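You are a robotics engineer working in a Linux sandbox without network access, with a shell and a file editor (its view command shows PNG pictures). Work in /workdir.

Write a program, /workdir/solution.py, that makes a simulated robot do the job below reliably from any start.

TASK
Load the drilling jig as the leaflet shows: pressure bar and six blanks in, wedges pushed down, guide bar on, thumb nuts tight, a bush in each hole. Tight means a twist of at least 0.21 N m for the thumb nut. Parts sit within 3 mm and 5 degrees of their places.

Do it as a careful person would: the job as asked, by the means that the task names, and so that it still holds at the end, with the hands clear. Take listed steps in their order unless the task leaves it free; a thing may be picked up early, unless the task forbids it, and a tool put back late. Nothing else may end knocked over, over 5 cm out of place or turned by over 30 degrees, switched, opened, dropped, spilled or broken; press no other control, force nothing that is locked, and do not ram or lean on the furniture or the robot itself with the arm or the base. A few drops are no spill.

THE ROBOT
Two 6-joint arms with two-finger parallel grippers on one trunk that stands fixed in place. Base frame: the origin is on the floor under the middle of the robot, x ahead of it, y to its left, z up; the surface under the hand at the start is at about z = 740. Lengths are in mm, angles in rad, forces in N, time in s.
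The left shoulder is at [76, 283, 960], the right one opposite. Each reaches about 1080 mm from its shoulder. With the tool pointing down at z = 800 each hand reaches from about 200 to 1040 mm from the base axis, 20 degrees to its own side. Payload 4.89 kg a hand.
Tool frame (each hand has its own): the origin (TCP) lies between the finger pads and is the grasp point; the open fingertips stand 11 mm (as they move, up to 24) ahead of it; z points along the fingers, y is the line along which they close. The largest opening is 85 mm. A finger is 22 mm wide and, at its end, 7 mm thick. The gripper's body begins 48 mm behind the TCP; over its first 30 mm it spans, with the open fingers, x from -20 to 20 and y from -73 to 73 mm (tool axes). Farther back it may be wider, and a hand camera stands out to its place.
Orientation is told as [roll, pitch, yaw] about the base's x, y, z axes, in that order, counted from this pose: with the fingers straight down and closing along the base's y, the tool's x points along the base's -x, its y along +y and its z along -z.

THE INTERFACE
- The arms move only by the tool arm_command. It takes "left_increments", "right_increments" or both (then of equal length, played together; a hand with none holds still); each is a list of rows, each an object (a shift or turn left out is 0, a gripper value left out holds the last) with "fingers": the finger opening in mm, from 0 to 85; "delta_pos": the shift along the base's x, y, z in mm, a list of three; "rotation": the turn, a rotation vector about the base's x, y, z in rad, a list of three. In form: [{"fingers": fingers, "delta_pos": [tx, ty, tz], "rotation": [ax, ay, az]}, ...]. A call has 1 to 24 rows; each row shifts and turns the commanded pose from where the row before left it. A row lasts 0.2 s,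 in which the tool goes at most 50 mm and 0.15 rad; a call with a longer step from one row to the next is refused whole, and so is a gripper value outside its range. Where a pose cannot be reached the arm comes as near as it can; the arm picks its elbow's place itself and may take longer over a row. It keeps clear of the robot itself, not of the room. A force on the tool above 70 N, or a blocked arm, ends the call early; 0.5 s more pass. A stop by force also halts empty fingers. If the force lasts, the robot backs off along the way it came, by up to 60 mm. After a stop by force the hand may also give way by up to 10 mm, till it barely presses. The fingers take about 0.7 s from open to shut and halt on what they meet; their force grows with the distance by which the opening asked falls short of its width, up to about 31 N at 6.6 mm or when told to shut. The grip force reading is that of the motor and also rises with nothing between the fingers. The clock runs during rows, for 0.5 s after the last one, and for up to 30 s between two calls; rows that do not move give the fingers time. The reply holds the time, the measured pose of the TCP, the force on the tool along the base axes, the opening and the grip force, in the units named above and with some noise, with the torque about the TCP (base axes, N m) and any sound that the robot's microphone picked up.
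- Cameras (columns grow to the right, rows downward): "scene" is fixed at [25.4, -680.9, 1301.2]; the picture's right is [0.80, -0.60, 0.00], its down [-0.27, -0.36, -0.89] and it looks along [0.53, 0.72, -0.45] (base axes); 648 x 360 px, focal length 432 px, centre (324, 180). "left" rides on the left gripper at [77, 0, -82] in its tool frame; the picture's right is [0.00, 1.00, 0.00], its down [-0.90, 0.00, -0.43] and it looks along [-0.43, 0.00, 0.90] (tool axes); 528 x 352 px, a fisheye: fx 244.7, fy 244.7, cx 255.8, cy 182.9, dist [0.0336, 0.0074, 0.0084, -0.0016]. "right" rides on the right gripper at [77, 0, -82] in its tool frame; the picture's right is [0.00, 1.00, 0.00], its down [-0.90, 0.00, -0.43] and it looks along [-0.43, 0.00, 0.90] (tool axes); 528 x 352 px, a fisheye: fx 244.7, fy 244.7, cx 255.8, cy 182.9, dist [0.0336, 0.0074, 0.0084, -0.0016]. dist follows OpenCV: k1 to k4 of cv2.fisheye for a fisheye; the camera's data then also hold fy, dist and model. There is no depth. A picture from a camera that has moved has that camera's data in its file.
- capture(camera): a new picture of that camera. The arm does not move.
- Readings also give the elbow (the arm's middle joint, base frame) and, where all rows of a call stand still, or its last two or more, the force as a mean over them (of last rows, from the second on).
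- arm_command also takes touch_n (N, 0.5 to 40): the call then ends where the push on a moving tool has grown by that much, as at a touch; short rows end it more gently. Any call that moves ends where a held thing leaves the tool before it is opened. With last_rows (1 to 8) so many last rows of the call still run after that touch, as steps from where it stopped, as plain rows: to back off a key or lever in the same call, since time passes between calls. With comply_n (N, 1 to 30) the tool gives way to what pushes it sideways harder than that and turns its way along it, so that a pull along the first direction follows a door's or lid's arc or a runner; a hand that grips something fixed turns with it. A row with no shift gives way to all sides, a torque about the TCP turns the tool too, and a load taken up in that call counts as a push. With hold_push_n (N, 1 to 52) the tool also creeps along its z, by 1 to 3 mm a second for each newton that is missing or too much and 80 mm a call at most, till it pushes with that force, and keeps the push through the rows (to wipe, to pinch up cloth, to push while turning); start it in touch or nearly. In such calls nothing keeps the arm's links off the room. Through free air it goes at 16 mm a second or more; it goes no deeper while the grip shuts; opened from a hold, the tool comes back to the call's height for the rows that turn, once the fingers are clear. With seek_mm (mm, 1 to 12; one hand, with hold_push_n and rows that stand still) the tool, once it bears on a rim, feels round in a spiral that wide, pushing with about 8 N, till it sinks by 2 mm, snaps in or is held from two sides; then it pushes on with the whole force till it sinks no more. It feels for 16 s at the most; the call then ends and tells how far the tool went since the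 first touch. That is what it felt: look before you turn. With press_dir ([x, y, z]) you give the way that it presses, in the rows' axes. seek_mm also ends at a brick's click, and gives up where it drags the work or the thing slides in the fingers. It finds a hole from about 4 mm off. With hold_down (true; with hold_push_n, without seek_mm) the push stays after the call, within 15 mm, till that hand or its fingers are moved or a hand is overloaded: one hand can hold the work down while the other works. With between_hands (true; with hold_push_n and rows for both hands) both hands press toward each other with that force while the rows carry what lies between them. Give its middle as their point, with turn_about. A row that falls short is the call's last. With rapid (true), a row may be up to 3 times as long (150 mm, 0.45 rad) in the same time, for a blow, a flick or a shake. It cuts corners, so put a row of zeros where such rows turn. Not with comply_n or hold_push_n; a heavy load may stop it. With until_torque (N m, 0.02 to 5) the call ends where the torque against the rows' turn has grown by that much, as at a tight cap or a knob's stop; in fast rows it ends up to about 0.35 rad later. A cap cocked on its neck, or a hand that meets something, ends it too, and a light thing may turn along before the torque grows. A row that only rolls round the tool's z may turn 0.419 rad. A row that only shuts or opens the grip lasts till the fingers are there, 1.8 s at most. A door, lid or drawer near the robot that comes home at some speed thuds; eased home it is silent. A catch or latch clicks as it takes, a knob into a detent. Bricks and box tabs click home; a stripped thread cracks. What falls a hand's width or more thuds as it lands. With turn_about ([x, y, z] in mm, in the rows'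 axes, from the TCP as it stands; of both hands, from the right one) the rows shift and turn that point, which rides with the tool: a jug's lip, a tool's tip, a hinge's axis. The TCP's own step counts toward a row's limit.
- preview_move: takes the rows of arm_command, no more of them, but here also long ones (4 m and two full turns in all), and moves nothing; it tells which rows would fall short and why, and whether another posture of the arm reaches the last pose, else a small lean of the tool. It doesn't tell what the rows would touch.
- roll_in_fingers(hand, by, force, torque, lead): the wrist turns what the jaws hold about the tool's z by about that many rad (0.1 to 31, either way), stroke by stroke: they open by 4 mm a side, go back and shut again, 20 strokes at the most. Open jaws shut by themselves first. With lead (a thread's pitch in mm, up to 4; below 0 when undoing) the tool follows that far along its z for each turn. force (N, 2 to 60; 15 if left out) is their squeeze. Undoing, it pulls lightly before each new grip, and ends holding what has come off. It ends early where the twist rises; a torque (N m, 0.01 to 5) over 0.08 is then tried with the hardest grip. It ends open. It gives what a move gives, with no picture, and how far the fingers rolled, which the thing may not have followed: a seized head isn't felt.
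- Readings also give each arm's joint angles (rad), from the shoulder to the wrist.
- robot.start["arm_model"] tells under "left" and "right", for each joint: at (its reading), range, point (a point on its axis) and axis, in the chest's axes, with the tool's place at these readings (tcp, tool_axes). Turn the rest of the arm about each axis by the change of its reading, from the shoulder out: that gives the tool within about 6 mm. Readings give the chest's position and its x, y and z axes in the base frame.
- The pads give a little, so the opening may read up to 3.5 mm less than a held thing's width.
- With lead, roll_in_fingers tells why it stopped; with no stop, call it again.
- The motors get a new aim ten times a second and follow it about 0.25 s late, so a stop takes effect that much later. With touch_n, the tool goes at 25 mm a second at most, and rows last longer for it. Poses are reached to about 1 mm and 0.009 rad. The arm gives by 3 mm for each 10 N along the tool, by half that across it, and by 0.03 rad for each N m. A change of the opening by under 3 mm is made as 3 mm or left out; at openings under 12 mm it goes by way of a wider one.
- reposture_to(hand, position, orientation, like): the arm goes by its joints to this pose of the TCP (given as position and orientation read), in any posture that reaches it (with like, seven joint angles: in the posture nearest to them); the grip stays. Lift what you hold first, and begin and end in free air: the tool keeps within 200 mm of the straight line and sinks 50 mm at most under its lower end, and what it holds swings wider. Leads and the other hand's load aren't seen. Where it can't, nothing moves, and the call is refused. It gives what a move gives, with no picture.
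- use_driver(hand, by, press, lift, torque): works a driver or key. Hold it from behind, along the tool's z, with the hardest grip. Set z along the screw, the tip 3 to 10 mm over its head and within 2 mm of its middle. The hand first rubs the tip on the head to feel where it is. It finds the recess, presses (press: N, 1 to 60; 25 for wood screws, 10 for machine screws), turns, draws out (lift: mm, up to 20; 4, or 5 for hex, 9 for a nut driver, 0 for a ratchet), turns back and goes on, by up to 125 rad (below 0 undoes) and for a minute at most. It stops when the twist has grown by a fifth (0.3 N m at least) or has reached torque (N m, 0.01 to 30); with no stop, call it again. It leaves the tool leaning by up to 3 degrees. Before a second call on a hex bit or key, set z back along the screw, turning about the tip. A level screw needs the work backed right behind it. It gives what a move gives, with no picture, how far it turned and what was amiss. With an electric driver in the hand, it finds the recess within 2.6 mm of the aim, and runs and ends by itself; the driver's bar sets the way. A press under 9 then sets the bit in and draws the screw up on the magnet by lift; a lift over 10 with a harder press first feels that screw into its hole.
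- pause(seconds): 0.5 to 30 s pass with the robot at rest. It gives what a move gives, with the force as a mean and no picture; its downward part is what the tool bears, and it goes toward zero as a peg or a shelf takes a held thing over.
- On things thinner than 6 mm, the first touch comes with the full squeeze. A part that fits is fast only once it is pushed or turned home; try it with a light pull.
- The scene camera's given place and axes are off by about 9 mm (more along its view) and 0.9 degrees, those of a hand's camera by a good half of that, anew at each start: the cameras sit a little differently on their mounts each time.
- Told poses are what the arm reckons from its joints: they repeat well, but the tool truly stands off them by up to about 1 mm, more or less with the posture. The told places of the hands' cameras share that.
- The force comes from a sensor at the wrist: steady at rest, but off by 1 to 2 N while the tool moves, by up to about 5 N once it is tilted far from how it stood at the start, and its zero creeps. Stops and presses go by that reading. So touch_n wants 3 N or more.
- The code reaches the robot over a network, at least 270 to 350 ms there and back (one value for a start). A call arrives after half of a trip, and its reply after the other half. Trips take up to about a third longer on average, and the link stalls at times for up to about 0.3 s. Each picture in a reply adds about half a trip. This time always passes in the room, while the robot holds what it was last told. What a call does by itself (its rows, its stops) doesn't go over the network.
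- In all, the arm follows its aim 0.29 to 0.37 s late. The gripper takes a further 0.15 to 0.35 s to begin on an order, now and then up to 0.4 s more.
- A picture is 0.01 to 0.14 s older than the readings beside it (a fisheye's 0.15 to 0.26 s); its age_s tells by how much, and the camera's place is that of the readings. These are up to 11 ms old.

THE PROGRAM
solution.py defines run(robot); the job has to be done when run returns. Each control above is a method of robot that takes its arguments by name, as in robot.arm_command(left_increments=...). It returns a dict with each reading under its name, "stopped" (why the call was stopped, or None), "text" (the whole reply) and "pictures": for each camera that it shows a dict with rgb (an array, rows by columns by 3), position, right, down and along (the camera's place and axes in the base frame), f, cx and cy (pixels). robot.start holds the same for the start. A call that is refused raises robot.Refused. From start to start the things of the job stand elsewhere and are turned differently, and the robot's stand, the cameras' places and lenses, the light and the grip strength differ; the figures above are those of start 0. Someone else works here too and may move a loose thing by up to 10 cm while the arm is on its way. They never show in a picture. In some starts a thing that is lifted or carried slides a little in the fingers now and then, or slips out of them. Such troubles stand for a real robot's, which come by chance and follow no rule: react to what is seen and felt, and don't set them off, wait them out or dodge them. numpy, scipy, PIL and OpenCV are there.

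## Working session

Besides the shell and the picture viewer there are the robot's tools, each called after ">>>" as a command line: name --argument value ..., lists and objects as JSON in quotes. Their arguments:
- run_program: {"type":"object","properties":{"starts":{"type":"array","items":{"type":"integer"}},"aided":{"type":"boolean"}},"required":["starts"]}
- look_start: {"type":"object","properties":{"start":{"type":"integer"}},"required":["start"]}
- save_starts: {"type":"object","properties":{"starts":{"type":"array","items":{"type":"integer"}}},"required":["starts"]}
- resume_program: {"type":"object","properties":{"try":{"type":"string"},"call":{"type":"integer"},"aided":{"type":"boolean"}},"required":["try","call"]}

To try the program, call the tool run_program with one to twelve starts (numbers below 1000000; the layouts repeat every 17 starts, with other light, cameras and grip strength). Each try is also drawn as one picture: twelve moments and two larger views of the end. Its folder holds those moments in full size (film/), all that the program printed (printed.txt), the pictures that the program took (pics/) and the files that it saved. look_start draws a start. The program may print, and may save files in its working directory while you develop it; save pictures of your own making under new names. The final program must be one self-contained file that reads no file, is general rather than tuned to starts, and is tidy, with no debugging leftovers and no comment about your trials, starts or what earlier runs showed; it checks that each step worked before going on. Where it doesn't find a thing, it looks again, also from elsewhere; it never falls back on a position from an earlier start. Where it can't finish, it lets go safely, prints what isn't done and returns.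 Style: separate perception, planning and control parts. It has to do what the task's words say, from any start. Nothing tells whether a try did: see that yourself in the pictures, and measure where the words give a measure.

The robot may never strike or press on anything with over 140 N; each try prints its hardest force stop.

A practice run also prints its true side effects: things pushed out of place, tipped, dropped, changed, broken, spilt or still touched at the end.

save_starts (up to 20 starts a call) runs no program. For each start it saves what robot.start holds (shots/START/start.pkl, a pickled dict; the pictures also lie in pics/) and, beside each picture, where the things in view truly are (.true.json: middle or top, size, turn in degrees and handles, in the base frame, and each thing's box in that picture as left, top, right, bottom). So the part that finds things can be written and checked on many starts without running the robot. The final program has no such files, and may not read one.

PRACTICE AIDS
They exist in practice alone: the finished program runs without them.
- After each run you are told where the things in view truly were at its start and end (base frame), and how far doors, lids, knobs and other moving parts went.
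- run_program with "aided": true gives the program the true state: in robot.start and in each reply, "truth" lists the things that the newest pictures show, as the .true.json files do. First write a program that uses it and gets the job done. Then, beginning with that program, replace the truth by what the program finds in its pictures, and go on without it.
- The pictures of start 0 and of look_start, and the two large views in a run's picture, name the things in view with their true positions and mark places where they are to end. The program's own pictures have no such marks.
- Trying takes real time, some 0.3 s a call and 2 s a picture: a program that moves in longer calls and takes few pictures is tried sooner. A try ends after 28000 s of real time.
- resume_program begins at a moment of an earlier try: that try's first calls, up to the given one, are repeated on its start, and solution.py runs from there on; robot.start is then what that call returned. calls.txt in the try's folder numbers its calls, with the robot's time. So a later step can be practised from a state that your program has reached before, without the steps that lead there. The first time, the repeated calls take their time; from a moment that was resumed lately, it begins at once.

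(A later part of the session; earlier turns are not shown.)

```bash
cd /workdir && cat src/3_*.py
```

```text
# ======================================================================================
# Perception: pictures, and shapes fitted to their edges
# ======================================================================================

SCATTER = np.vstack([np.zeros(12), np.random.default_rng(0).normal(size=(1500, 12))])


def told_pose(picture):
    axes = np.array([picture["right"], picture["down"], picture["along"]]).T
    return frame(Rotation.from_matrix(axes).as_matrix(), picture["position"])


def sample(image, pixels, interpolation=cv2.INTER_LINEAR):
    pixels = pixels.astype(np.float32)
    return cv2.remap(image, pixels[..., 0], pixels[..., 1], interpolation)


def level_grid(area, pitch, height):
    xs, ys = np.meshgrid(*(np.arange(low, high, pitch) for low, high in area))
    return np.dstack([xs, ys, np.full(xs.shape, height)])


def edge_field(image, floor):
    """Edges as vectors of the doubled angle: about 1 long where the slope is well over `floor`."""
    across, down = (np.atleast_3d(cv2.Scharr(image, cv2.CV_32F, *order)) / 32 for order in ((1, 0), (0, 1)))
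    xx, yy, xy = ((a * b).mean(2) for a, b in ((across, across), (down, down), (across, down)))
    return np.dstack([xx - yy, 2 * xy]) / (xx + yy + floor ** 2)[..., None]


def doubled(normals):
    x, y = normals[..., 0], normals[..., 1]
    return np.stack([x * x - y * y, 2 * x * y], -1)


class Camera:
    """A hand's camera: where it is told to sit on the tool, and how far it truly sits off that."""

    def __init__(self, picture, tool):
        self.mount = inverse(tool) @ told_pose(picture)
        self.error = np.eye(4)
        self.calibrated = False
        self.bench_tint = None


class View:
    """One picture of a hand's fisheye camera."""

    def __init__(self, picture, camera, opening):
        self.camera, self.opening, self.told = camera, opening, told_pose(picture)
        self.tool = self.told @ inverse(camera.mount)
        self.focal = np.array([picture["f"], picture["fy"]])
        self.centre = np.array([picture["cx"], picture["cy"]]) - 0.5
        self.bend = np.r_[1, picture["dist"]][::-1]
        self.rgb = picture["rgb"]
        self.light, self.last_colour = self.image ** 2.2, {}
        self.mask_hand()

    @property
    def pose(self):
        return self.told @ self.camera.error

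    @property
    def image(self):
        return cv2.GaussianBlur(self.rgb.astype(np.float32) / 255, (0, 0), 0.7)

    def pixels(self, points):
        """Where points of the camera's frame show."""
        off_axis = np.hypot(points[..., 0], points[..., 1]) + 1e-9
        angle = np.minimum(np.arctan2(off_axis, points[..., 2]), 1.6)
        reach = angle * np.polyval(self.bend, angle ** 2) / off_axis
        return points[..., :2] * reach[..., None] * self.focal + self.centre

    def project(self, points):
        return self.pixels(carry(inverse(self.pose), points))

    def silhouette(self, shape, pose):
        """The pixels that a shape covers."""
        mask, relative = np.zeros(self.rgb.shape[:2], np.uint8), inverse(self.pose) @ pose
        for low, high, _ in shape.solids:
            points = carry(relative, np.linspace(low, high, 5).reshape(-1, 3))
            cv2.fillConvexPoly(mask, cv2.convexHull(np.rint(self.pixels(points)).astype(np.int32)), 1)
        return mask

    def besides(self, bodies):
        """The pixels that show the room, less these bodies."""
        return np.prod([self.clear] + [1 - self.silhouette(body.shape, body.pose) for body in bodies], 0, np.uint8)

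    def mask_hand(self):
        """Marks the pixels that show the room, not the hand or the lens's rim."""
        hand = self.silhouette(fingers(round(self.opening)), self.tool)
        margin = 5 if self.camera.calibrated else 20
        rows, columns = np.indices(hand.shape)
        clear = ((cv2.distanceTransform(1 - hand, cv2.DIST_L2, 3) > margin)
                 & (np.hypot(columns - self.centre[0], rows - self.centre[1]) < 255))
        self.clear = np.pad(clear[4:-4, 4:-4], 4).astype(np.uint8)

    def shows(self, pixels):
        columns, rows = np.clip(np.rint(pixels), 0, np.array(self.clear.shape[::-1]) - 1).astype(int).T
        return self.clear[rows, columns] > 0

    @cached_property
    def grain(self):
        """The slope that grain and texture give in this picture."""
        slope = np.hypot(*np.gradient(self.image.mean(2)))
        return max(float(np.median(slope[self.clear > 0])), 0.002)

    @cached_property
    def edges(self):
        return edge_field(self.image, 3 * self.grain)

    def tints(self):
        """Redness, blueness and brightness of each pixel, as logarithms over those of the bench."""
        red, green, blue = np.moveaxis(np.log(self.image + 0.03), 2, 0)
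        tints = np.dstack([red - green, blue - green, (red + green + blue) / 3])
        spots = self.project(level_grid(BENCH, 10, TABLE).reshape(-1, 3))
        seen = sample(tints, spots[None, self.shows(spots)])[0]
        if self.camera.bench_tint is None:
            self.camera.bench_tint = np.median(seen[:, :2], axis=0)
        bench = seen[np.argsort(np.linalg.norm(seen[:, :2] - self.camera.bench_tint, axis=1))[:len(seen) // 4 + 1]]
        return (tints - np.r_[self.camera.bench_tint, np.median(bench[:, 2])]).astype(np.float32)

    def coloured(self, colour):
        """How surely each pixel has this colour."""
        if colour not in self.last_colour:
            (low, high), tints = np.array(colour, np.float32).T, self.tints()
            inside = np.minimum(tints - low, high - tints) / np.float32((0.08, 0.08, 0.15))
            self.last_colour = {colour: np.clip(inside.min(2) + 0.5, 0, 1)}
        return self.last_colour[colour]

    def colour_edges(self, colour):
        return edge_field(self.coloured(colour), 0.08)

    def unhidden(self, shape, relative, points, others):
        """Which points of a shape, posed relative to the camera, the picture shows."""
        in_camera = carry(relative, points)
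        seen = self.shows(self.pixels(in_camera))
        for blocker, pose in [(shape, relative)] + [(body.shape, inverse(self.pose) @ body.pose) for body in others]:
            back = inverse(pose)
            seen[seen] = ~blocker.hides(carry(back, in_camera[seen]), back[:3, 3])
        return seen

    def outline(self, shape, relative, others):
        """The edge points of a shape that show, their normals in the picture, and their weights."""
        points, directions, face_a, face_b, smooth = shape.edges
        eye = inverse(relative)[:3, 3]
        front_a, front_b = (face[:, :3] @ eye > face[:, 3] for face in (face_a, face_b))
        chosen = np.flatnonzero(np.where(smooth, front_a ^ front_b, front_a | front_b))
        chosen = chosen[self.unhidden(shape, relative, points[chosen], others)]
        points = points[chosen]
        steps = (self.pixels(carry(relative, points + shape.step * directions[chosen]))
                 - self.pixels(carry(relative, points)))
        return points, unit(steps[:, ::-1] * (-1, 1)), np.minimum(np.linalg.norm(steps, axis=1) / 3, 1)

    def surface(self, shape, relative, others):
        """Some points of a shape's faces that show, more of them where these face the camera."""
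        points, normals = shape.skin
        facing = (unit(inverse(relative)[:3, 3] - points) * normals).sum(1)
        points = points[facing > np.linspace(0.1, 1, 7)[np.arange(len(points)) % 7]]
        points = points[::1 + len(points) // 120]
        return points[self.unhidden(shape, relative, points, others)]

    def nearest_edges(self, pixels, normals, reach):
        """How far along its normal each pixel's nearest clear edge lies, and how clear that is."""
        offsets = np.arange(-reach - 1, reach + 1.01, 0.5)
        along = normals[:, None, ::-1] * (1, -1)
        lines = pixels[:, None] + normals[:, None] * offsets[:, None]
        profiles = sum(sample(self.light, lines + side * along, cv2.INTER_CUBIC) for side in (-1, 0, 1)) / 3
        slopes = np.linalg.norm(profiles[:, 2:] - profiles[:, :-2], axis=2) / np.sqrt(3)
        before, slope, after, offsets = slopes[:, :-2], slopes[:, 1:-1], slopes[:, 2:], offsets[2:-2]
        tone = np.maximum(profiles[:, 2:-2].mean(2), 0.02) ** 0.55
        clarity = np.minimum(slope / (2.2 * tone * 8 * self.grain), 1)
        merit = (slope >= before) * (slope > after) * (clarity > 0.2) * clarity
        best = np.arange(len(pixels)), (merit * np.exp(-(offsets / reach) ** 2)).argmax(1)
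        fraction = (before - after)[best] / np.minimum((before - 2 * slope + after)[best], -1e-9)
        return offsets[best[1]] + 0.25 * np.clip(fraction, -1, 1), merit[best]


class EdgeFit:
    """Fits a thing to the edges of some views.

    `relative(values, view)` gives its pose in the view's camera; `doubt` tells how far from zero
    each of the values may be expected to lie; `others` are the bodies that may hide it.
    """

    def __init__(self, kind, views, relative, doubt, others=()):
        self.kind, self.shape, self.views, self.relative, self.others = kind, kind.shape, views, relative, others
        self.doubt = np.array(doubt, float)
        self.steps = np.diag(self.doubt)[self.doubt > 0]
        self.state = np.zeros(len(self.steps))

    @property
    def values(self):
        return self.state @ self.steps

    def _outlines(self):
        for view in self.views:
            points, normals, weights = view.outline(self.shape, self.relative(self.values, view), self.others)
            if len(points) > 3:
                yield view, points, normals, weights

    def _motion(self, view, points):
        """Where the points show, and how that changes with the state."""
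        places = [view.pixels(carry(self.relative(self.values + 1e-3 * step, view), points))
                  for step in [0, *self.steps]]
        return places[0], (np.stack(places[1:], -1) - places[0][..., None]) * 1e3

    def _colour_shares(self, tries):
        """How much of the surface has the thing's colour, for each of these changes of the state."""
        shares = [np.zeros((len(tries), 1))]
        for view in self.views:
            points = view.surface(self.shape, self.relative(self.values, view), self.others)
            if len(points):
                pixels, motion = self._motion(view, points)
                shares.append(sample(view.coloured(self.kind.colour), pixels + np.moveaxis(motion @ tries.T, -1, 0)))
        return np.hstack(shares).mean(1)

    def search(self, spread=1.0):
        """Goes to the state, of many scattered about, that agrees best with edges and colour."""
        tries = SCATTER[:, :len(self.state)] * spread
        score, total = np.zeros(len(tries)), 1e-9
        for view, points, normals, weights in self._outlines():
            few = slice(None, None, 1 + len(points) // 150)
            pixels, motion = self._motion(view, points[few])
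            blur = np.clip(0.12 * spread * np.linalg.norm(motion, axis=(1, 2)).mean(), 0.5, 4)
            field = sample(cv2.GaussianBlur(view.edges, (0, 0), blur), pixels + np.moveaxis(motion @ tries.T, -1, 0))
            score += (field * doubled(normals[few])).sum(2) @ weights[few] * few.step
            total += weights.sum()
        score /= total
        if self.kind.plain:
            score += 0.6 * self._colour_shares(tries)
        self.state += tries[np.argmax(score - 0.004 * ((self.state + tries) ** 2).sum(1))]
        return self

    def refine(self, reaches=(3, 2, 1.5)):
        """Draws the outline onto the nearest edges, looking less far each time."""
        for reach in reaches:
            rows = []
            for view, points, normals, weights in self._outlines():
                pixels, motion = self._motion(view, points)
                offsets, clarity = view.nearest_edges(pixels, normals, reach)
                rows.append(((motion * normals[..., None]).sum(1), offsets, weights * clarity))
            if not rows:
                break
            slopes, offsets, weights = (np.concatenate(column) for column in zip(*rows))
            change = np.zeros(len(self.state))
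            for _ in range(4):
                weighted = slopes.T * weights / (1 + ((offsets - slopes @ change) / (0.25 * reach)) ** 2)
                change = np.linalg.solve(weighted @ slopes + np.eye(len(change)), weighted @ offsets - self.state)
            self.state += change
        return self

    def support(self):
        """How well the views bear out the fit, from 0 to 1."""
        agreement, total = 0.0, 2.0
        for view, points, normals, weights in self._outlines():
            pixels = view.pixels(carry(self.relative(self.values, view), points))
            fields = [view.edges, view.colour_edges(self.kind.colour)] if self.kind.plain else [view.edges]
            along = [(sample(field, pixels[None])[0] * doubled(normals)).sum(1) for field in fields]
            agreement += np.max(along, axis=0) @ weights
            total += weights.sum()
        share = self._colour_shares(np.zeros((1, len(self.state))))[0] if self.kind.plain else 1
        return float(agreement / total * min(0.3 + 1.4 * share, 1))
```

```bash
cd /workdir && cat src/4_*.py
```

```text
# ======================================================================================
# Perception: finding the things
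# ======================================================================================

# The support from which a fit counts, from which it leaves no doubt, and that of a big thing in plain view.
SEEN, SURE, PLAIN = 0.25, 0.4, 0.65
STRAY = 0.55


def chart(views, area, pitch, height, colour, known):
    """The views, less the known bodies, laid on a level plane. What lies in it stays sharp."""
    grid = level_grid(area, pitch, height)
    layers, weights = np.zeros(grid.shape, np.float32), np.full(grid.shape[:2], 0.02, np.float32)
    for view in views:
        pixels, sight = view.project(grid), view.pose[:3, 3] - grid
        steepness = np.maximum(unit(sight)[..., 2], 0).astype(np.float32)
        weight = sample(view.besides(known), pixels, cv2.INTER_NEAREST) * steepness ** 4
        edges = edge_field(sample(view.image, pixels), 3 * view.grain)
        layers += np.dstack([edges, sample(view.coloured(colour), pixels)]) * weight[..., None]
        weights += weight
    return cv2.GaussianBlur(layers / weights[..., None], (0, 0), 0.7)


def stencil(shape, pose, pitch):
    """What a chart holds round a shape that lies at its middle."""
    half, fine = int(shape.radius / pitch) + 6, 4
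    canvas = np.zeros(((2 * half + 1) * fine,) * 2, np.float32)
    for low, high, style in shape.pieces:
        corners = (carry(pose, np.vstack([low, high]))[:, :2] / pitch + half + 0.5) * fine - 0.5
        if style != "hole" or abs(pose[2, 2]) > 0.9:
            cv2.fillConvexPoly(canvas, cv2.convexHull(np.rint(corners).astype(np.int32)), float(style != "hole"))
    inside = cv2.resize(canvas, None, fx=1 / fine, fy=1 / fine, interpolation=cv2.INTER_AREA)
    edges = edge_field(inside, 0.3)
    around = cv2.dilate(inside, np.ones((9, 9))) - cv2.dilate(inside, np.ones((3, 3)))
    return np.dstack([edges / np.linalg.norm(edges, axis=2).sum(), inside / inside.sum() - around / around.sum()]) / 2


def candidates(kind, rest, views, area, count, known):
    """The poses on the bench, within a half turn from this rest, in which the views look most like the kind."""
    sought = replace(kind, shape=kind.marks or kind.shape)
    corners = carry(sought.resting(rest), sought.shape.corners)
    reach = np.linalg.norm(corners[:, :2], axis=1).max()
    pitch, period = np.clip(reach / 40, 2, 4), kind.period if abs(rest[2, 2]) > 0.9 else np.pi
    layers = chart(views, area, pitch, corners[:, 2].max() - kind.sink, kind.colour, known)
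    best, best_yaw = np.full(layers.shape[:2], -1.0), np.zeros(layers.shape[:2])
    for yaw in np.arange(0, period + 1e-9, min(2.5 * pitch / reach, 0.4)):
        pattern = stencil(sought.shape, sought.resting(rest, yaw=yaw), pitch)
        padded = cv2.copyMakeBorder(layers, *[len(pattern) // 2] * 4, cv2.BORDER_CONSTANT)
        likeness = cv2.matchTemplate(padded, pattern, cv2.TM_CCORR)
        best_yaw[likeness > best] = yaw
        best = np.maximum(best, likeness)
    found = []
    for _ in range(count):
        _, score, _, (column, row) = cv2.minMaxLoc(best)
        x, y = area[0][0] + column * pitch, area[1][0] + row * pitch
        found.append(Body(kind, sought.resting(rest, x, y, best_yaw[row, column]), score))
        covered = (column, row) + 1.6 * (carry(found[-1].pose, sought.shape.corners)[:, :2] - (x, y)) / pitch
        cv2.fillConvexPoly(best, cv2.convexHull(np.rint(covered).astype(np.int32)), -1)
    return found


def find_fixture(kind, views, doubt, count=1, others=()):
    """The jig, the leaflet, the rack or the board, whichever way round it stands."""
    found = []
    for body in candidates(kind, UPRIGHT, views, BENCH, count, others):
        for start in (body, body.reversed()):
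            fitted = fit_body(start, views, doubt, others)
            found.append(Body(kind, fitted.pose, (body.score + 2 * fitted.score) / 3))
    return max(found, key=lambda body: body.score)


def fit_body(body, views, doubt, others=(), axes=np.eye(3)):
    """Fits a body that stands in the room. `doubt` is for its shifts along and turns about `axes`."""
    about = frame(axes, body.middle)
    fit = EdgeFit(body.kind, views, lambda values, view: inverse(view.pose) @ nudge(body.pose, values, about),
                  doubt, others).search().search(0.3).refine()
    return Body(body.kind, nudge(body.pose, fit.values, about), fit.support())


def calibrate(camera, far, close, jig):
    """Corrects a camera's place on its hand by its views of the jig; gives the jig as it sees it."""
    start = shift(z=TABLE - jig.pose[2, 3]) @ jig.pose

    def relative(values, view):
        return inverse(view.told @ twisted(values[6:])) @ start @ twisted(values[:6])

    fit = EdgeFit(JIG, far, relative, (8, 8, 0.3, 0.001, 0.001, 0.03, 5, 5, 8, 0.008, 0.008, 0.008))
    fit.search().search(0.4).refine((5, 3))
    fit.views = close
    fit.search(0.7).search(0.3).refine((6, 5, 4, 3))
    camera.error, camera.calibrated = twisted(fit.values[6:]), True
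    fit.views = far + close
    for view in fit.views:
        view.mask_hand()
    fit.refine((3, 2, 2, 1.5))
    camera.error = twisted(fit.values[6:])
    return Body(JIG, start @ twisted(fit.values[:6]), fit.support())


def fit_held(kind, held, view, others):
    """Fits a part between the pads, which let it slide and swing. Small changes are taken for noise."""
    pads = shift(z=fingertip(view.opening) - 8)

    def relative(values, view):
        return inverse(view.pose) @ view.tool @ nudge(held, values, pads)

    near = EdgeFit(kind, [view], relative, (0.25 + 2 * abs(view.tool[2, 0]), 0.25, 2, 0.004, 0.015, 0.004), others)
    wide = EdgeFit(kind, [view], relative, (3, 0.25, 4, 0.004, 0.06, 0.004), others)
    near.search(1.5).search(0.4).refine()
    wide.search(1.3).search(0.3).search(0.1).refine()
    fit = wide if wide.support() > 1.25 * near.support() + 0.08 else near
    clear = np.abs(fit.values) > (1, np.inf, 2.8, np.inf, 0.035, np.inf)
    return nudge(held, fit.values * clear, pads), fit.support()


def flat_doubt(kind, pose, shift_doubt):
    """The doubt of a thing on a level surface: it may be shifted, and turned if that shows."""
    shows_turn = kind.period > 0 or abs(pose[2, 2]) < 0.9
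    return shift_doubt, shift_doubt, 0, 0, 0, shows_turn * min(shift_doubt / kind.shape.radius, 0.25)


def overlaps(body, others):
    """Whether the middle of the body lies in one of the others, or the middle of one in it."""
    return any(min(other.distance(body.middle[None])[0], body.distance(other.middle[None])[0]) < 1 for other in others)


def patch_shares(bodies, views, others):
    """How well each body and the patches of its colour that it touches cover each other."""
    shares, weights = np.zeros(len(bodies)), np.ones(len(bodies))
    for view in views:
        shown = view.besides(others)
        for index, body in enumerate(bodies):
            own = (view.silhouette(body.shape, body.pose) & shown) > 0
            if own.any():
                _, labels = cv2.connectedComponents((view.coloured(body.kind.colour) > 0.5) & shown)
                patch = np.isin(labels, labels[own]) & (labels > 0)
                shares[index] += own.sum() * (own & patch).sum() / (own | patch).sum()
                weights[index] += own.sum()
    return shares / weights


def find_lying(kind, views, area, count, others):
    """About `count` things on the bench that look like the kind in any of its ways to lie, the surest first."""
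    seen = []
    for rest in [*kind.rests, *(turn(z=np.pi) @ rest for rest in kind.rests if abs(rest[2, 2]) < 0.9)]:
        for body in candidates(kind, rest, views, area, count + 2, others):
            if body.score > 0.2 and not overlaps(body, others):
                fitted = fit_body(body, views, flat_doubt(kind, body.pose, 2.5), others)
                seen.append(Body(kind, fitted.pose, (body.score + 2 * fitted.score) / 3))
    if kind is BUSH:  # the ends of wooden slats have much its colour and width
        for body, share in zip(seen, patch_shares(seen, views, others)):
            body.score *= min(share / 0.7, 1)
    found = []
    for body in sorted(seen, key=lambda body: -body.score):
        if body.score > 0.3 and not overlaps(body, found):
            found.append(body)
    return found


def colour_volume(kind, views, area, pitch, others):
    """For each cell of the space over an area, the share of the kind's colour in the views that show the cell."""
    masks = [view.besides([body for body in others if body.kind.colour == kind.colour]) for view in views]
    layers = []
    for height in np.arange(TABLE, TABLE + 230, pitch):
        grid = level_grid(area, pitch, height)
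        pixels = [view.project(grid) for view in views]
        tones = np.array([sample(view.coloured(kind.colour), spots) for view, spots in zip(views, pixels)])
        shown = np.array([sample(mask, spots, cv2.INTER_NEAREST) > 0 for mask, spots in zip(masks, pixels)])
        shown &= (tones * shown).sum(0) > 1
        for view, seen in zip(views, shown):
            for body in others:
                seen[seen] = ~body.hides(grid[seen], view.pose[:3, 3])
        layers.append((tones * shown).sum(0) / np.maximum(shown.sum(0), 2))
    return np.array(layers, np.float32).T


def lay_into(volume, origin, pitch, shape):
    """Poses in which a shape covers much of what a volume holds, the best first. Each is a climb from a random one."""
    random, cells = np.random.default_rng(0), np.argwhere(volume > 0.7)
    if not len(cells):
        return []
    points = random.uniform(-0.5, 0.5, (400, 3)) * shape.size
    points = points[shape.distance(points + shape.middle) < 0][:120]
    middles = origin + pitch * random.choice(cells, 200)
    axes = Rotation.random(len(middles), random_state=0).as_matrix()
    for _ in range(25):
        steps = random.normal(size=(len(middles), 12, 6)) * np.r_[0, np.geomspace(0.02, 0.8, 11)][:, None]
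        middles = middles[:, None] + steps[..., :3] * shape.size / 3 @ axes.mT
        axes = axes[:, None] @ Rotation.from_rotvec(steps[..., 3:].reshape(-1, 3)).as_matrix().reshape(-1, 12, 3, 3)
        places = (points @ axes.mT + middles[:, :, None] - origin) / pitch
        covered = map_coordinates(volume, np.moveaxis(places, -1, 0), order=1).mean(2)
        best = np.arange(len(middles)), covered.argmax(1)
        middles, axes, covered = middles[best], axes[best], covered[best]
    return [frame(axes[i], middles[i]) @ shift(*-shape.middle) for i in np.argsort(-covered) if covered[i] > 0.4]


def lie_alike(a, b):
    corners = a.shape.corners
    return any(np.abs(carry(a.pose @ turned, corners) - carry(b.pose, corners)).max() < 8
               for turned in likenesses(a.kind))


def fit_freely(body, views, others):
    """Fits a part that may lie at any angle. It is taken to lie level if that looks about as likely."""
    arms = np.hypot(np.roll(body.shape.size, 1), np.roll(body.shape.size, 2)) / 2
    for doubt in (3, 1.5):
        body = fit_body(body, views, (doubt, doubt, doubt, *doubt / arms), others, body.pose[:3, :3])
    ups = [body.pose[:3, :3] @ (rest @ turned)[2, :3] for rest in body.kind.rests for turned in likenesses(body.kind)]
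    up = max(ups, key=lambda up: up[2])
    level = body.turned(unit(np.cross(up, Z)) * angle_between(up, Z))
    level = fit_body(level, views, np.add(flat_doubt(body.kind, level.pose, 1.5), (0, 0, 1.5, 0, 0, 0)), others)
    return level if level.score > body.score - 0.04 else body


def find_strays(kind, views, area, others):
    """Parts that lie on something or lean against it, the surest first."""
    pitch = np.clip(kind.shape.radius / 20, 2.5, 4)
    area = [(low - kind.shape.radius / 2, high + kind.shape.radius / 2) for low, high in area]
    volume = colour_volume(kind, views, area, pitch, others)
    starts = []
    for pose in lay_into(volume, np.array([area[0][0], area[1][0], TABLE]), pitch, kind.shape):
        body = Body(kind, pose)
        alongside = [other for other in starts if overlaps(body, [other])]
        if len(starts) < 24 and len(alongside) < 8 and not any(lie_alike(body, other) for other in alongside):
            starts.append(body)
    found = sorted((fit_freely(body, views, others) for body in starts), key=lambda body: -body.score)
    if found and kind in (BAR, GUIDE):  # its colour tells little of how a bar is rolled
        found += [fit_freely(found[0].turned(found[0].pose[:3, 0] * roll), views, others)
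                  for roll in np.arange(1, 6) * np.pi / 6]
    return sorted(found, key=lambda body: -body.score)


def has_slid(body, views, others):
    """Whether the views bear a bar out better somewhere else along its own length."""
    def support(offset):
        pose = body.pose @ shift(x=offset)
        return EdgeFit(body.kind, views, lambda _, view: inverse(view.pose) @ pose, (1,), others).support()

    return max(support(side * offset) for offset in range(10, 111, 2) for side in (1, -1)) > support(0) + 0.02


def find_racked(rack, views, others):
    """The blanks and wedges that stand in the rack's slots."""
    def standing(kind, x, y, neighbours):
        body = Body(kind, rack.pose @ shift(x, y, SLOT_FLOOR))
        return fit_body(body, views, (0.7, 0.7, 0, 0, 0, 0.01), [rack, *neighbours, *others])

    found = []
    for _ in range(2):
        found = [max((standing(kind, *slot, found[:i] + found[i + 1:]) for kind in (BLANK, WEDGE)),
                     key=lambda body: body.score) for i, slot in enumerate(SLOTS)]
    return [body for body in found if body.score > 0.25]


class World:
    """What is known to stand on the bench, and how views change that."""

    def __init__(self):
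        self.jig = self.leaflet = self.rack = self.board = None
        self.loose, self.seated = [], {}
        self.first_views, self.first_parts = [], []

    def bodies(self, *without):
        known = [self.jig, self.leaflet, self.rack, self.board, *self.loose, *self.seated.values()]
        return [body for body in known if body and body not in without]

    def lying(self, kind):
        return [part for part in self.loose if part.kind is kind]

    def stands_in(self, part, seat):
        return np.hypot(*carry(inverse(seat.pose(self.jig)), part.middle)[:2]) < 6

    def parts_for(self, seat):
        """The loose parts that may go into a seat: all of its kind, unless one stands in it already."""
        return [part for part in self.lying(seat.kind) if self.stands_in(part, seat)] or self.lying(seat.kind)

    def missing(self, kind):
        """How many parts of a kind are neither in the jig nor known to lie somewhere."""
        return sum(seat.kind is kind for seat in SEATS) - sum(body.kind is kind for body in self.bodies())

    def racked(self, part):
        return part.upright and self.rack.distance(carry(part.pose, [(0, 0, 5)]))[0] < 0

    def find_parts(self, views):
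        """Finds the parts as they are laid out, and keeps these views."""
        for kind in (BAR, GUIDE, NUT, BUSH):
            self.loose += find_lying(kind, views, BENCH, self.missing(kind), self.bodies())[:self.missing(kind)]
        self.first_views, self.first_parts = views, [replace(part) for part in self.loose]

    def is_foreign(self, body):
        """Whether this is something that lay here all along while all parts of its kind lay well away."""
        own = [part for part in self.first_parts if part.kind is body.kind and part.score > SURE]
        points = carry(body.pose, body.shape.cloud)
        if (len(own) < sum(seat.kind is body.kind for seat in SEATS)
                or any(part.distance(points).min() < 30 for part in own)):
            return False
        earlier = fit_body(body, self.first_views, flat_doubt(body.kind, body.pose, 1.5), [self.jig, self.leaflet])
        return earlier.score > 0.55 * body.score

    def find_again(self, kind, views, area, checked=False):
        """Forgets where the parts of a kind lay in an area, and finds them; in close views also off the bench."""
        (x0, x1), (y0, y1) = area
        for part in self.lying(kind):
            if x0 < part.middle[0] < x1 and y0 < part.middle[1] < y1 and not self.racked(part):
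                self.loose.remove(part)
        found = find_lying(kind, views, area, self.missing(kind) + 2, self.bodies())
        if checked and kind.plain:
            found += [replace(body, score=0.85 * body.score) for body in find_strays(kind, views, area, self.bodies())
                      if body.score > STRAY]
        found.sort(key=lambda body: -body.score)
        for body in self.find_in_seat(kind, views) + self.find_in_rack(kind, views) + found:
            if self.missing(kind) and not overlaps(body, self.loose) and not self.is_foreign(body):
                self.loose.append(replace(body, checked=checked))

    def find_in_rack(self, kind, views):
        found = find_racked(self.rack, views, [self.jig]) if kind in (BLANK, WEDGE) else []
        return [body for body in found if body.kind is kind and body.score > SURE]

    def fit_in_seat(self, seat, pose, views):
        """Fits a part that stands in a seat at about this pose. Round a hole or stud, its height shows well."""
        spin = 0.25 if seat.kind is NUT else 0.005
        doubt = (0.3, 0.3, 3, 0.004, 0.004, spin) if seat.kind in (NUT, BUSH) else (0.7, 1.5, 0.7, 0.015, 0.01, spin)
        return fit_body(Body(seat.kind, pose), views, doubt, self.bodies(self.seated.get(seat)), self.jig.pose[:3, :3])

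    def find_in_seat(self, kind, views):
        """The part, if any, that stands at some height in the next free seat of its kind."""
        for seat in SEATS:
            if seat.kind is kind and seat not in self.seated and self.missing(kind):
                best = max((self.fit_in_seat(seat, shift(z=height) @ seat.pose(self.jig), views)
                            for height in np.arange(0, seat.mouth, 4)), key=lambda body: body.score)
                return [best] if best.score > (SURE if kind in (NUT, BUSH) else PLAIN) else []
        return []

    def refit_jig(self, view, *in_hand):
        """Finds the jig, or the guide bar on it, as this camera sees it from here; the rest goes along."""
        mark = self.seated.get(GUIDE_SEAT, self.jig)
        seen = fit_body(mark, [view], (1, 1, 0.5, 0, 0, 0.003), self.bodies(mark) + list(in_hand))
        if seen.score > SEEN:
            change = seen.pose @ np.linalg.inv(mark.pose)
            for body in (self.jig, *self.seated.values()):
                body.pose = change @ body.pose

    def refit_part(self, part, views):
        """Finds a loose part anew, near where it was. Tells whether it is there."""
        doubt = (1.5, 1.5, 0.5, 0.006, 0.006, 0.02) if self.racked(part) else flat_doubt(part.kind, part.pose, 2)
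        seen = fit_body(part, views, doubt, self.bodies(part))
        if seen.score < SEEN or (part.kind in (BAR, GUIDE) and has_slid(seen, views, self.bodies(part))):
            return False
        part.pose, part.score = seen.pose, seen.score
        return True

    def shows_seated(self, seat, views):
        """Whether the views show a part at its seat."""
        part = self.seated[seat]
        seen = self.fit_in_seat(seat, part.pose, views)
        x, y, z = seen.middle - part.middle
        bare = seat is GUIDE_SEAT and NUT_SEATS[0] not in self.seated
        return seen.score > (PLAIN if bare else SEEN) and np.hypot(x, y) < 4 and abs(z) < 2.8
```

```bash
cd /workdir && cat src/5_*.py src/6_*.py
```

```text
# ======================================================================================
# Planning
# ======================================================================================

DOWN = np.diag([-1.0, 1.0, -1.0, 1.0])  # the tool, pointing down and closing along the base's y
AMPLE = 25.0                            # room beyond this is not measured
STEP, SWING = 40.0, 0.14                # the longest shift and turn of a row
CROSSING = TABLE + STUD_TOP + 38        # a load at this height passes over everything


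def pointing(position, yaw=0.0, lean=(0.0, 0.0)):
    """A pose of the tool: pointing down, yawed, and then leant about the base's x and y."""
    return shift(*position) @ turn(*lean) @ turn(z=yaw) @ DOWN


def slant(tool):
    return angle_between(tool[:3, 2], (0, 0, -1))


class Reach:
    """What one arm can reach, and where its wrist then lies."""

    def __init__(self, base):
        self.base, self.side = base, np.sign(base[1])

    def wrist(self, tool):
        """The wrist's frame: x along its link toward the elbow, y square to the arm's plane."""
        centre = carry(tool, (0, 0, -242))
        x, y = (centre - self.base)[:2]
        bearing = np.arctan2(y, x) + self.side * np.arcsin(min(134 / np.hypot(x, y), 1))
        across = np.array([-np.sin(bearing), np.cos(bearing), 0])
        link = unit(np.cross(across, tool[:3, 2]))
        return frame(np.c_[link, across, np.cross(link, across)], centre)

    def roll(self, tool):
        """The angle of the last joint."""
        x, y, _ = self.wrist(tool)[:3, 0] @ tool[:3, :3]
        return np.arctan2(y, x)

    def can(self, tool, slack=0.0):
        """Whether the arm reaches a pose with something to spare; `slack` gives some of that up."""
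        stretch = np.linalg.norm(carry(self.wrist(tool), (100, 134 * self.side, 0)) - self.base)
        return 185 - 2 * slack < stretch < 805 + slack and abs(self.roll(tool)) < 2.7 + slack / 30

    def coordinates(self, tool):
        """Place, yaw and lean of a pose, with the yaw counted the way that the wrist turns."""
        lean = unit(np.cross((0, 0, -1), tool[:3, 2])) * slant(tool)
        level, across = turn(*-lean) @ tool @ DOWN, self.wrist(tool)[:3, 1]
        bearing = np.arctan2(-across[0], across[1])
        return np.r_[tool[:3, 3], bearing + wrap(np.arctan2(level[1, 0], level[0, 0]) - bearing), lean[:2]]

    def between(self, start, end, step=STEP):
        """Poses, a row apart, from after `start` up to `end`."""
        a, b = self.coordinates(start), self.coordinates(end)
        rows = max(np.linalg.norm(b[:3] - a[:3]) / step, (abs(b[3] - a[3]) + np.linalg.norm(b[4:] - a[4:])) / SWING)
        return [pointing(c[:3], c[3], c[4:]) for c in np.linspace(a, b, int(rows) + 2)[1:]]


def room(points, bodies):
    """How much room some points have to the bodies."""
    least, low, high = AMPLE, points.min(0), points.max(0)
    for body in bodies:
        if np.linalg.norm(body.middle - np.clip(body.middle, low, high)) > body.shape.radius + least:
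            continue
        local = carry(inverse(body.pose), points)
        local = local[(np.abs(local - body.shape.middle) < body.shape.size / 2 + least).all(1)]
        if len(local):
            least = min(least, body.shape.distance(local).min())
    return least


def hand_room(reach, tool, opening, bodies, every=1):
    """The room of the hand (or of every so many of its points); less where its shape is known less well."""
    tips = carry(tool, fingers(round(opening)).cloud[::every])
    rest = np.vstack([carry(tool, PALM.cloud[::every]), carry(reach.wrist(tool), WRIST.cloud[::every])])
    return min(room(tips, bodies), room(rest, bodies) - 5, rest[:, 2].min() - TABLE - 10)


def lowest(tool, opening):
    return carry(tool, fingers(round(opening)).corners)[:, 2].min()


def is_free(reach, tool, opening, bodies, load=None):
    """Whether the hand, and the points of a load in the tool's frame, are well clear of everything."""
    if lowest(tool, opening) < TABLE + 45 or hand_room(reach, tool, opening, bodies) < 12:
        return False
    points = None if load is None else carry(tool, load)
    return points is None or (points[:, 2].min() > TABLE + 40 and room(points, bodies) > 15)


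def route(reach, start, goal, opening, bodies, load=None):
    """The corners of a way that goes straight up, across as low as is clear, and straight down."""
    for height in np.arange(min(start[2, 3], goal[2, 3]), TABLE + 550, 12):
        up, over = (shift(z=max(height - pose[2, 3], 0)) @ pose for pose in (start, goal))
        way = [up, over, *reach.between(up, over, 25)]
        if all(reach.can(pose, slack=8) and is_free(reach, pose, opening, bodies, load) for pose in way):
            return [up, over, goal]
    raise Trouble("there is no clear way")


def looks_at(reach, mount, target, distance, attitudes, bodies):
    """Free poses, one for each yaw and lean that allows it, whose camera has the target in sight."""
    poses = []
    for yaw, *lean in attitudes:
        tool = pointing((0, 0, 0), yaw, lean)
        tool[:3, 3] = target - carry(tool, mount[:3, 3] + distance * np.array([-0.26, 0, 0.966]))
        if reach.can(tool) and is_free(reach, tool, 85, bodies):
            poses.append(tool)
    return poses


def in_sight(tool, opening, camera, bodies):
    """Whether a camera at that pose sees the place that lies between the fingertips at this pose of the tool."""
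    return not any(body.hides(carry(tool, [(0, 0, fingertip(opening) - 4)]), camera[:3, 3])[0] for body in bodies)


# A hold closes along `axis` of the part on a width; the fingertips pass the `anchor` by one of the
# `depths`; the tool comes from the part's `side` and is leant round the axis by one of the `leans` (degrees).
Hold = namedtuple("Hold", "axis width anchor depths leans cost side", defaults=[Z])
# A grip has the tool at a pose in the part's frame, leaning by some angle from the part's own axis.
Grip = namedtuple("Grip", "tool width lean cost")


def askew_holds(shape):
    """Holds on a round part that lies on its side, for where the hand has no room to stand square to it.

    Each either holds the part or turns it square to the fingers.
    """
    for angle in np.arange(16) * np.pi / 8:
        across, _, axis = turn(y=angle)[:3, :3].T
        extent = shape.corners @ axis
        ends = np.array([shape.corners[np.abs(extent - end) < 0.3].mean(0) for end in (extent.min(), extent.max())])
        for anchor in (ends.mean(0) + offset * across for offset in (0, 6, -6)):
            off_middle = np.abs((ends - anchor) @ across).max()
            if off_middle < 9.5:
                yield Hold(axis, np.ptp(extent), anchor, (2, 0), (0, 20, -20), 2 + off_middle / 6, Y)


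SLANTS = (0, *(side * lean for lean in (8, 15, 21, 26, 31, 38, 45, 52) for side in (1, -1)))
SIDEWAYS, ROUND = (90, -90, 77, -77), (135, -135, 180, 128, -128, 142, -142)
HOLDS = {
    BAR: [Hold(Y, 18, (x, 0, 40), (6, 2, -3), (0,), abs(x + 12) / 40) for x in (-12, 0, 40, -40, 70, -70)]
         + [Hold(Z, 50, (x, 0, 25), (6, 0, -4), (0,), 2 + abs(x) / 40, Y) for x in (0, 20, -20, 40, -40)]
         + [Hold(Y, 18, (0, 0, 33), (2,), SLANTS[1:], 2), Hold(Z, 50, (0, 0, 25), (-1,), SLANTS[1:], 2, Y)],
    BLANK: [Hold(Y, 23, (x, 0, 108), (6, 1, -2), SLANTS, abs(x) / 4) for x in (0, 3, -3)]
           + [Hold(X, 15, (0, y, 108), (5, 1), SLANTS, 0.8 + abs(y) / 4) for y in (0, 3, -3)]
           + [Hold(axis, width, (0, 0, z), (5,), (90, -90), 1) for axis, width in ((X, 15), (Y, 23)) for z in (60, 95)],
    WEDGE: [Hold(X, 25, (0, y, 69), (5, 1, -2), SLANTS, abs(y) / 4) for y in (0, 3, -3)]
           + [Hold(Y, 14.8, (0, 0, 69), (5, 1), SLANTS, 1.5), Hold(X, 25, (0, 0, 55), (4,), (87, -87), 1),
              Hold(Y, 13.5, (0, 0, 55), (5,), (90, -90), 1.5)],
    GUIDE: [Hold(Y, 30, (x, 0, 8), (5.5, 2), (0,), abs(x) / 25) for x in (0, 17, -17, 34, -34, 55, -55)],
    NUT: [Hold(Y, 29.7, (0, 0, 10), (5, 1, -2), SLANTS + SIDEWAYS + ROUND, 0)]
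         + [Hold(carry(turn(z=yaw), Y), 31.5, (0, 0, 10), (1, -2), SLANTS, 2) for yaw in (0.26, -0.26)],
    BUSH: [Hold(X, 18, (0, 0, 20.5), (3.4, 1.5), SLANTS + SIDEWAYS + ROUND, 0),
           Hold(X, 18, (0, 0, 17), (0, -1.5), SLANTS[1:], 0.1),
           Hold(X, 12, (0, 0, 8), (1,), (135, -135, 142, -142), 2), *askew_holds(BUSH.shape)],
}


@lru_cache(maxsize=None)
def grips(kind):
    """All the ways to grip a kind, the better ones first."""
    found = []
    for hold in HOLDS[kind]:
        for depth, lean in itertools.product(hold.depths, np.radians(hold.leans)):
            along = carry(turn(*hold.axis * lean), -hold.side)
            axes = np.c_[np.cross(hold.axis, along), hold.axis, along]
            tool = frame(axes, hold.anchor + along * (depth - fingertip(hold.width)))
            cost = hold.cost + 0.15 * (hold.depths[0] - depth) + 0.5 * (lean != 0) + 0.3 * min(abs(lean), 1)
            found.append(Grip(tool, hold.width, slant(tool), cost))
    return sorted(found, key=lambda grip: grip.cost)


# A stance is a pose of the part (one of its likenesses) for the grip, and an opening that has room there.
Stance = namedtuple("Stance", "pose opening cost")
Move = namedtuple("Move", "grip pick place")


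def best_stance(reach, mount, kind, pose, grip, bodies, gaps, least_room, yaw=None):
    """The best way to have the hand, opened by one of the gaps, round a part at this pose."""
    best, lift = Stance(None, None, np.inf), shift(z=CROSSING - carry(pose, kind.shape.corners)[:, 2].min())
    for likeness in likenesses(kind):
        tool = pose @ likeness @ grip.tool
        if (tool[2, 2] > -0.6 or (kind in (NUT, BUSH) and abs(tool[2, 1]) > 0.24)
                or lowest(tool, grip.width) < TABLE + 1
                or not (reach.can(tool) and reach.can(lift @ tool))
                or hand_room(reach, tool, grip.width + gaps[-1], bodies, every=17) < least_room):
            continue
        cost = 0.5 * slant(tool) ** 2 + 0.05 * abs(reach.roll(tool))
        if yaw is not None:
            cost += 0.05 * abs(reach.coordinates(tool)[3] - yaw)
        if not in_sight(tool, grip.width, shift(z=50) @ tool @ mount, bodies):
            cost += 1.0
        for gap in gaps:
            if cost + 0.1 * (gaps[0] - gap) < best.cost:
                beside = hand_room(reach, shift(z=4) @ tool, grip.width + gap, bodies)
                total = cost + 0.1 * (gaps[0] - gap) + 3 / (1 + max(beside - least_room, 0)) ** 1.2
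                if total < best.cost and hand_room(reach, tool, grip.width + gap, bodies) >= least_room:
                    best = Stance(pose @ likeness, grip.width + gap, total)
    return best


def plan_move(reach, mount, part, bodies, goals, most_lean=np.pi):
    """The best move of a part to one of the goals, or None."""
    best, least = None, np.inf
    for grip in grips(part.kind):
        if grip.cost >= least:
            break
        if grip.lean > most_lean:
            continue
        pick = best_stance(reach, mount, part.kind, part.pose, grip, bodies, (14, 10, 7), 1.5)
        if grip.cost + pick.cost < least:
            yaw = reach.coordinates(pick.pose @ grip.tool)[3]
            for goal in goals:
                place = best_stance(reach, mount, part.kind, goal, grip, bodies, (10, 7, 4.5), 0.2, yaw)
                if grip.cost + pick.cost + place.cost < least:
                    best, least = Move(grip, pick, place), grip.cost + pick.cost + place.cost
    return best


def hemmed_in(reaches, mount, part, world):
    """Whether no hand will get at a part from above, once the parts that come before it are in the jig."""
    before = list(itertools.takewhile(lambda seat: seat.kind is not part.kind, SEATS))
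    bodies = [body for body in world.bodies(part) if all(seat.kind is not body.kind for seat in before)]
    bodies += [Body(seat.kind, seat.pose(world.jig)) for seat in before]
    return all(best_stance(reach, mount, part.kind, part.pose, grip, bodies, (10,), 3).pose is None
               for grip in grips(part.kind) if grip.lean < 0.1 for reach in reaches)


def free_spot(reach, part, bodies):
    """An open place for a part on this arm's side; farther out if the hand will have to lean there."""
    area = (420, 650) if part.upright else (530, 680), (-480, 0) if reach.side < 0 else (-100, 320)
    spots = level_grid(area, 20, TABLE + 5).reshape(-1, 3)
    space = np.minimum(np.min([body.distance(spots) for body in bodies], axis=0), part.shape.radius + 130)
    return spots[np.argmax(space - 0.05 * np.linalg.norm(spots - part.middle, axis=1)), :2]


def plan_setting_down(reach, mount, part, bodies):
    """A move to an open place, which stands the part up as far as one move can; or None."""
    x, y = free_spot(reach, part, bodies)
    halfway = {BAR: (ON_X_FACE,), BUSH: (ON_Y_FACE,)}.get(part.kind, ())
    for rest in sorted(halfway + part.kind.rests, key=lambda rest: -rest[2, 2]):
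        drop = 0 if part.upright or rest is UPRIGHT else 3
        goals = [part.kind.resting(rest, x, y, yaw, TABLE + drop) for yaw in np.arange(8) * np.pi / 4]
        goals = [goal for goal in goals if room(carry(goal, part.shape.cloud), bodies) > 8]
        move = plan_move(reach, mount, part, bodies, goals[:1] if part.kind.period == 0 and rest is UPRIGHT else goals)
        if move:
            return move
    return None


def plan_drag(reach, mount, part, bodies):
    """A move that slides a bar by one of its ends to where it can be gripped near its middle; or None."""
    usual = [grip for grip in grips(part.kind) if grip.cost < 1.5 and (part.pose @ grip.tool)[2, 2] < -0.9]
    if part.kind not in (BAR, GUIDE) or not usual:
        return None
    ends = [usual[0]._replace(tool=shift(x=side * offset) @ usual[0].tool)
            for offset in np.arange(60, part.shape.size[0] / 2, 15) for side in (1, -1)]
    picks = [(best_stance(reach, mount, part.kind, part.pose, grip, bodies, (14, 10, 7), 1.5), grip) for grip in ends]
    pick, end = min(picks, key=lambda pair: pair[0].cost)
    if pick.pose is None:
        return None
    tool, points = pick.pose @ end.tool, carry(part.pose, part.shape.cloud)
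    least = min(room(points, bodies), 5) - 1
    for length, angle in itertools.product((30, 50, 70, 100, 130), np.arange(24) * np.pi / 12):
        way = [shift(step * np.cos(angle), step * np.sin(angle)) for step in np.arange(length, 0, -10)]
        goal = way[0] @ pick.pose
        if (all(reach.can(step @ tool) and room(carry(step, points), bodies) > least
                and hand_room(reach, step @ tool, pick.opening, bodies) > 1 for step in way)
                and any(best_stance(reach, mount, part.kind, goal, grip, bodies, (14,), 5).pose is not None
                        for grip in usual)):
            return Move(end, pick, pick._replace(pose=goal))
    return None


def hover_over(reach, tool, opening, bodies):
    """The lowest pose over a grip at which the hand may arrive without feeling its way."""
    for height in range(45, 250, 10):
        if hand_room(reach, shift(z=height) @ tool, opening, bodies) >= 8:
            break
    return shift(z=height) @ tool


def plan_poke(reach, jig, point, quarters, bodies):
    """The roomiest pose, square to the jig, that has the shut fingertips at a point."""
    def merit(tool):
        return 100 * reach.can(tool) + hand_room(reach, tool, 0, bodies) - abs(reach.roll(tool))

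    return max((frame((jig.pose @ turn(z=quarter * np.pi / 2) @ DOWN)[:3, :3], point + (0, 0, fingertip(0)))
                for quarter in quarters), key=merit)


# ======================================================================================
# Control
# ======================================================================================

GIVE = 0.33  # how far the arm gives for each newton along the tool


class Arm:
    """One arm with its hand and camera. `aim` is the pose that it was last told to take."""

    def __init__(self, robot, name):
        self.robot, self.name = robot, name
        self.read(robot.start)
        self.aim, self.checks = self.pose, np.ones(6)
        self.reach = Reach(np.add(robot.start["arm_model"][name]["point"][0], robot.start["chest position"]))
        self.camera = Camera(robot.start["pictures"][name], self.pose)
        self.home = pointing((480, 400 * self.reach.side, TABLE + 340))
        self.part, self.held, self.width = None, None, None

    def read(self, reply):
        axes = Rotation.from_euler("xyz", reply[f"{self.name}_orientation"]).as_matrix()
        self.pose = frame(axes, reply[f"{self.name}_position"]) @ DOWN
        self.force, self.opening = np.array(reply[f"{self.name}_ft_force"]), reply[f"{self.name}_grip_width"]
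        return reply

    def call(self, control, **arguments):
        try:
            return getattr(self.robot, control)(**arguments)
        except self.robot.Refused as refusal:
            raise Trouble(f"{control} was refused: {refusal}") from refusal

    def forget_aim(self, axes=slice(None)):
        """After a stop or a move of the robot's own making, the aim is about where the tool is."""
        self.checks[axes] = 0
        self.aim = nudge(self.aim, self._lag() * (self.checks == 0), shift(*self.aim[:3, 3]))

    def _lag(self):
        return np.r_[self.pose[:3, 3] - self.aim[:3, 3], rotation_vector(self.pose[:3, :3] @ self.aim[:3, :3].T)]

    def _check_aim(self):
        """At rest in free air the tool stands at its aim but for a small error, which is averaged out."""
        self.checks = np.minimum(self.checks + 1, 5)
        self.aim = nudge(self.aim, self._lag() / self.checks, shift(*self.aim[:3, 3]))

    def play(self, poses, opening=None, **options):
        """Takes the aim through the poses, a row for each. Tells why it stopped, if it did."""
        for first in range(0, len(poses), 24):
            rows, aim = [], self.aim
            for pose in poses[first:first + 24]:
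                rows.append({"delta_pos": (pose[:3, 3] - aim[:3, 3]).tolist(),
                             "rotation": rotation_vector(pose[:3, :3] @ aim[:3, :3].T).tolist()})
                aim = pose
            if opening is not None:
                rows[0]["fingers"] = float(opening)
            stopped = self.read(self.call("arm_command", **{f"{self.name}_increments": rows}, **options))["stopped"]
            self.aim = aim
            if stopped:
                return stopped
        return None

    def go(self, *corners, opening=None, step=STEP):
        """Moves through free air and comes to rest."""
        poses = []
        for start, end in zip((self.aim, *corners), corners):
            if not np.allclose(start, end, atol=1e-4):
                poses += self.reach.between(start, end, step) + [end]
        stopped = self.play(poses + [corners[-1]] * 2, opening)
        if stopped or np.linalg.norm(self._lag()[:3]) > 12:
            self.forget_aim()
            raise Trouble(f"the {self.name} arm did not arrive: {stopped}")
        self._check_aim()
        self.check_hold()

    def rise(self, height, step=STEP):
        self.go(shift(z=height) @ self.aim, step=step)

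    def feel(self, goal, touch=5, step=5):
        """Goes straight to the goal, or till it touches. Tells whether it touched."""
        way = np.abs(unit(goal[:3, 3] - self.aim[:3, 3]))
        stopped = self.play(self.reach.between(self.aim, goal, step), touch_n=touch)
        if stopped:
            self.forget_aim(np.flatnonzero(way > 0.2))
        self.check_hold()
        return bool(stopped)

    def lift(self, height):
        """Lifts what the hand holds. Tells whether that came free."""
        if self.feel(shift(z=height) @ self.aim, touch=20):
            return False
        self.go(self.aim)
        return True

    def press(self, force):
        """Presses down on what the tool touches. Tells whether that came to bear the force."""
        for _ in range(6):
            goal = shift(z=-GIVE * (force + 1 - self.force[2])) @ self.aim
            self.play(self.reach.between(self.aim, goal, 2) + [goal] * 3)
            if self.force[2] > force - 2:
                return True
        return False

    def seek(self, width):
        """Feels round on a rim for its hole. Tells whether what the hand holds is then caught in that."""
        stopped = self.play([self.aim] * 3, hold_push_n=8, seek_mm=width)
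        self.forget_aim()
        self.check_hold()
        return "sank" in (stopped or "") or self.is_caught()

    def is_caught(self):
        """Takes the load off the tool, and feels whether it is held from two sides."""
        place = self.pose
        self.aim = shift(*-GIVE * self.force * (0.5, 0.5, 1)) @ place
        self.play([place] * 3)
        return all(self.feel(shift(y=side) @ place, step=1) for side in (4.5, -4.5))

    def rub(self, poses):
        """Goes through the poses at whatever height makes it push down lightly."""
        self.play([self.aim] * 2 + poses + [poses[-1]] * 3, hold_push_n=4)
        self.forget_aim([2])
        self.check_hold()

    def set_fingers(self, opening):
        self.play([self.aim], opening)

    def take(self, part, held, width):
        """Shuts the fingers on a part that lies at `held` in the tool's frame."""
        self.set_fingers(0)
        self.part, self.held, self.width = part, held, width
        self.check_hold()

    def holds(self):
        return -4 < self.opening - self.width < 3

    def check_hold(self):
        if self.part and not self.holds():
            raise Trouble(f"the {self.name} hand does not hold the {self.part.kind.name} as it should")

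    def let_go(self, opening):
        part, self.part = self.part, None
        part.pose = self.pose @ self.held
        self.set_fingers(opening)
        return part

    def screw(self, torque, lead):
        """Turns on what lies between the fingers. Tells whether the twist rose to the torque."""
        reply = self.read(self.call("roll_in_fingers", hand=self.name, by=31, force=15, lead=lead, torque=torque))
        self.forget_aim()
        if self.opening < self.width - 4:
            raise Trouble(f"the {self.name} hand has nothing to turn")
        return "twist" in (reply["stopped"] or "")

    def look(self):
        return View(self.call("capture", camera=self.name)["pictures"][self.name], self.camera, self.opening)
```

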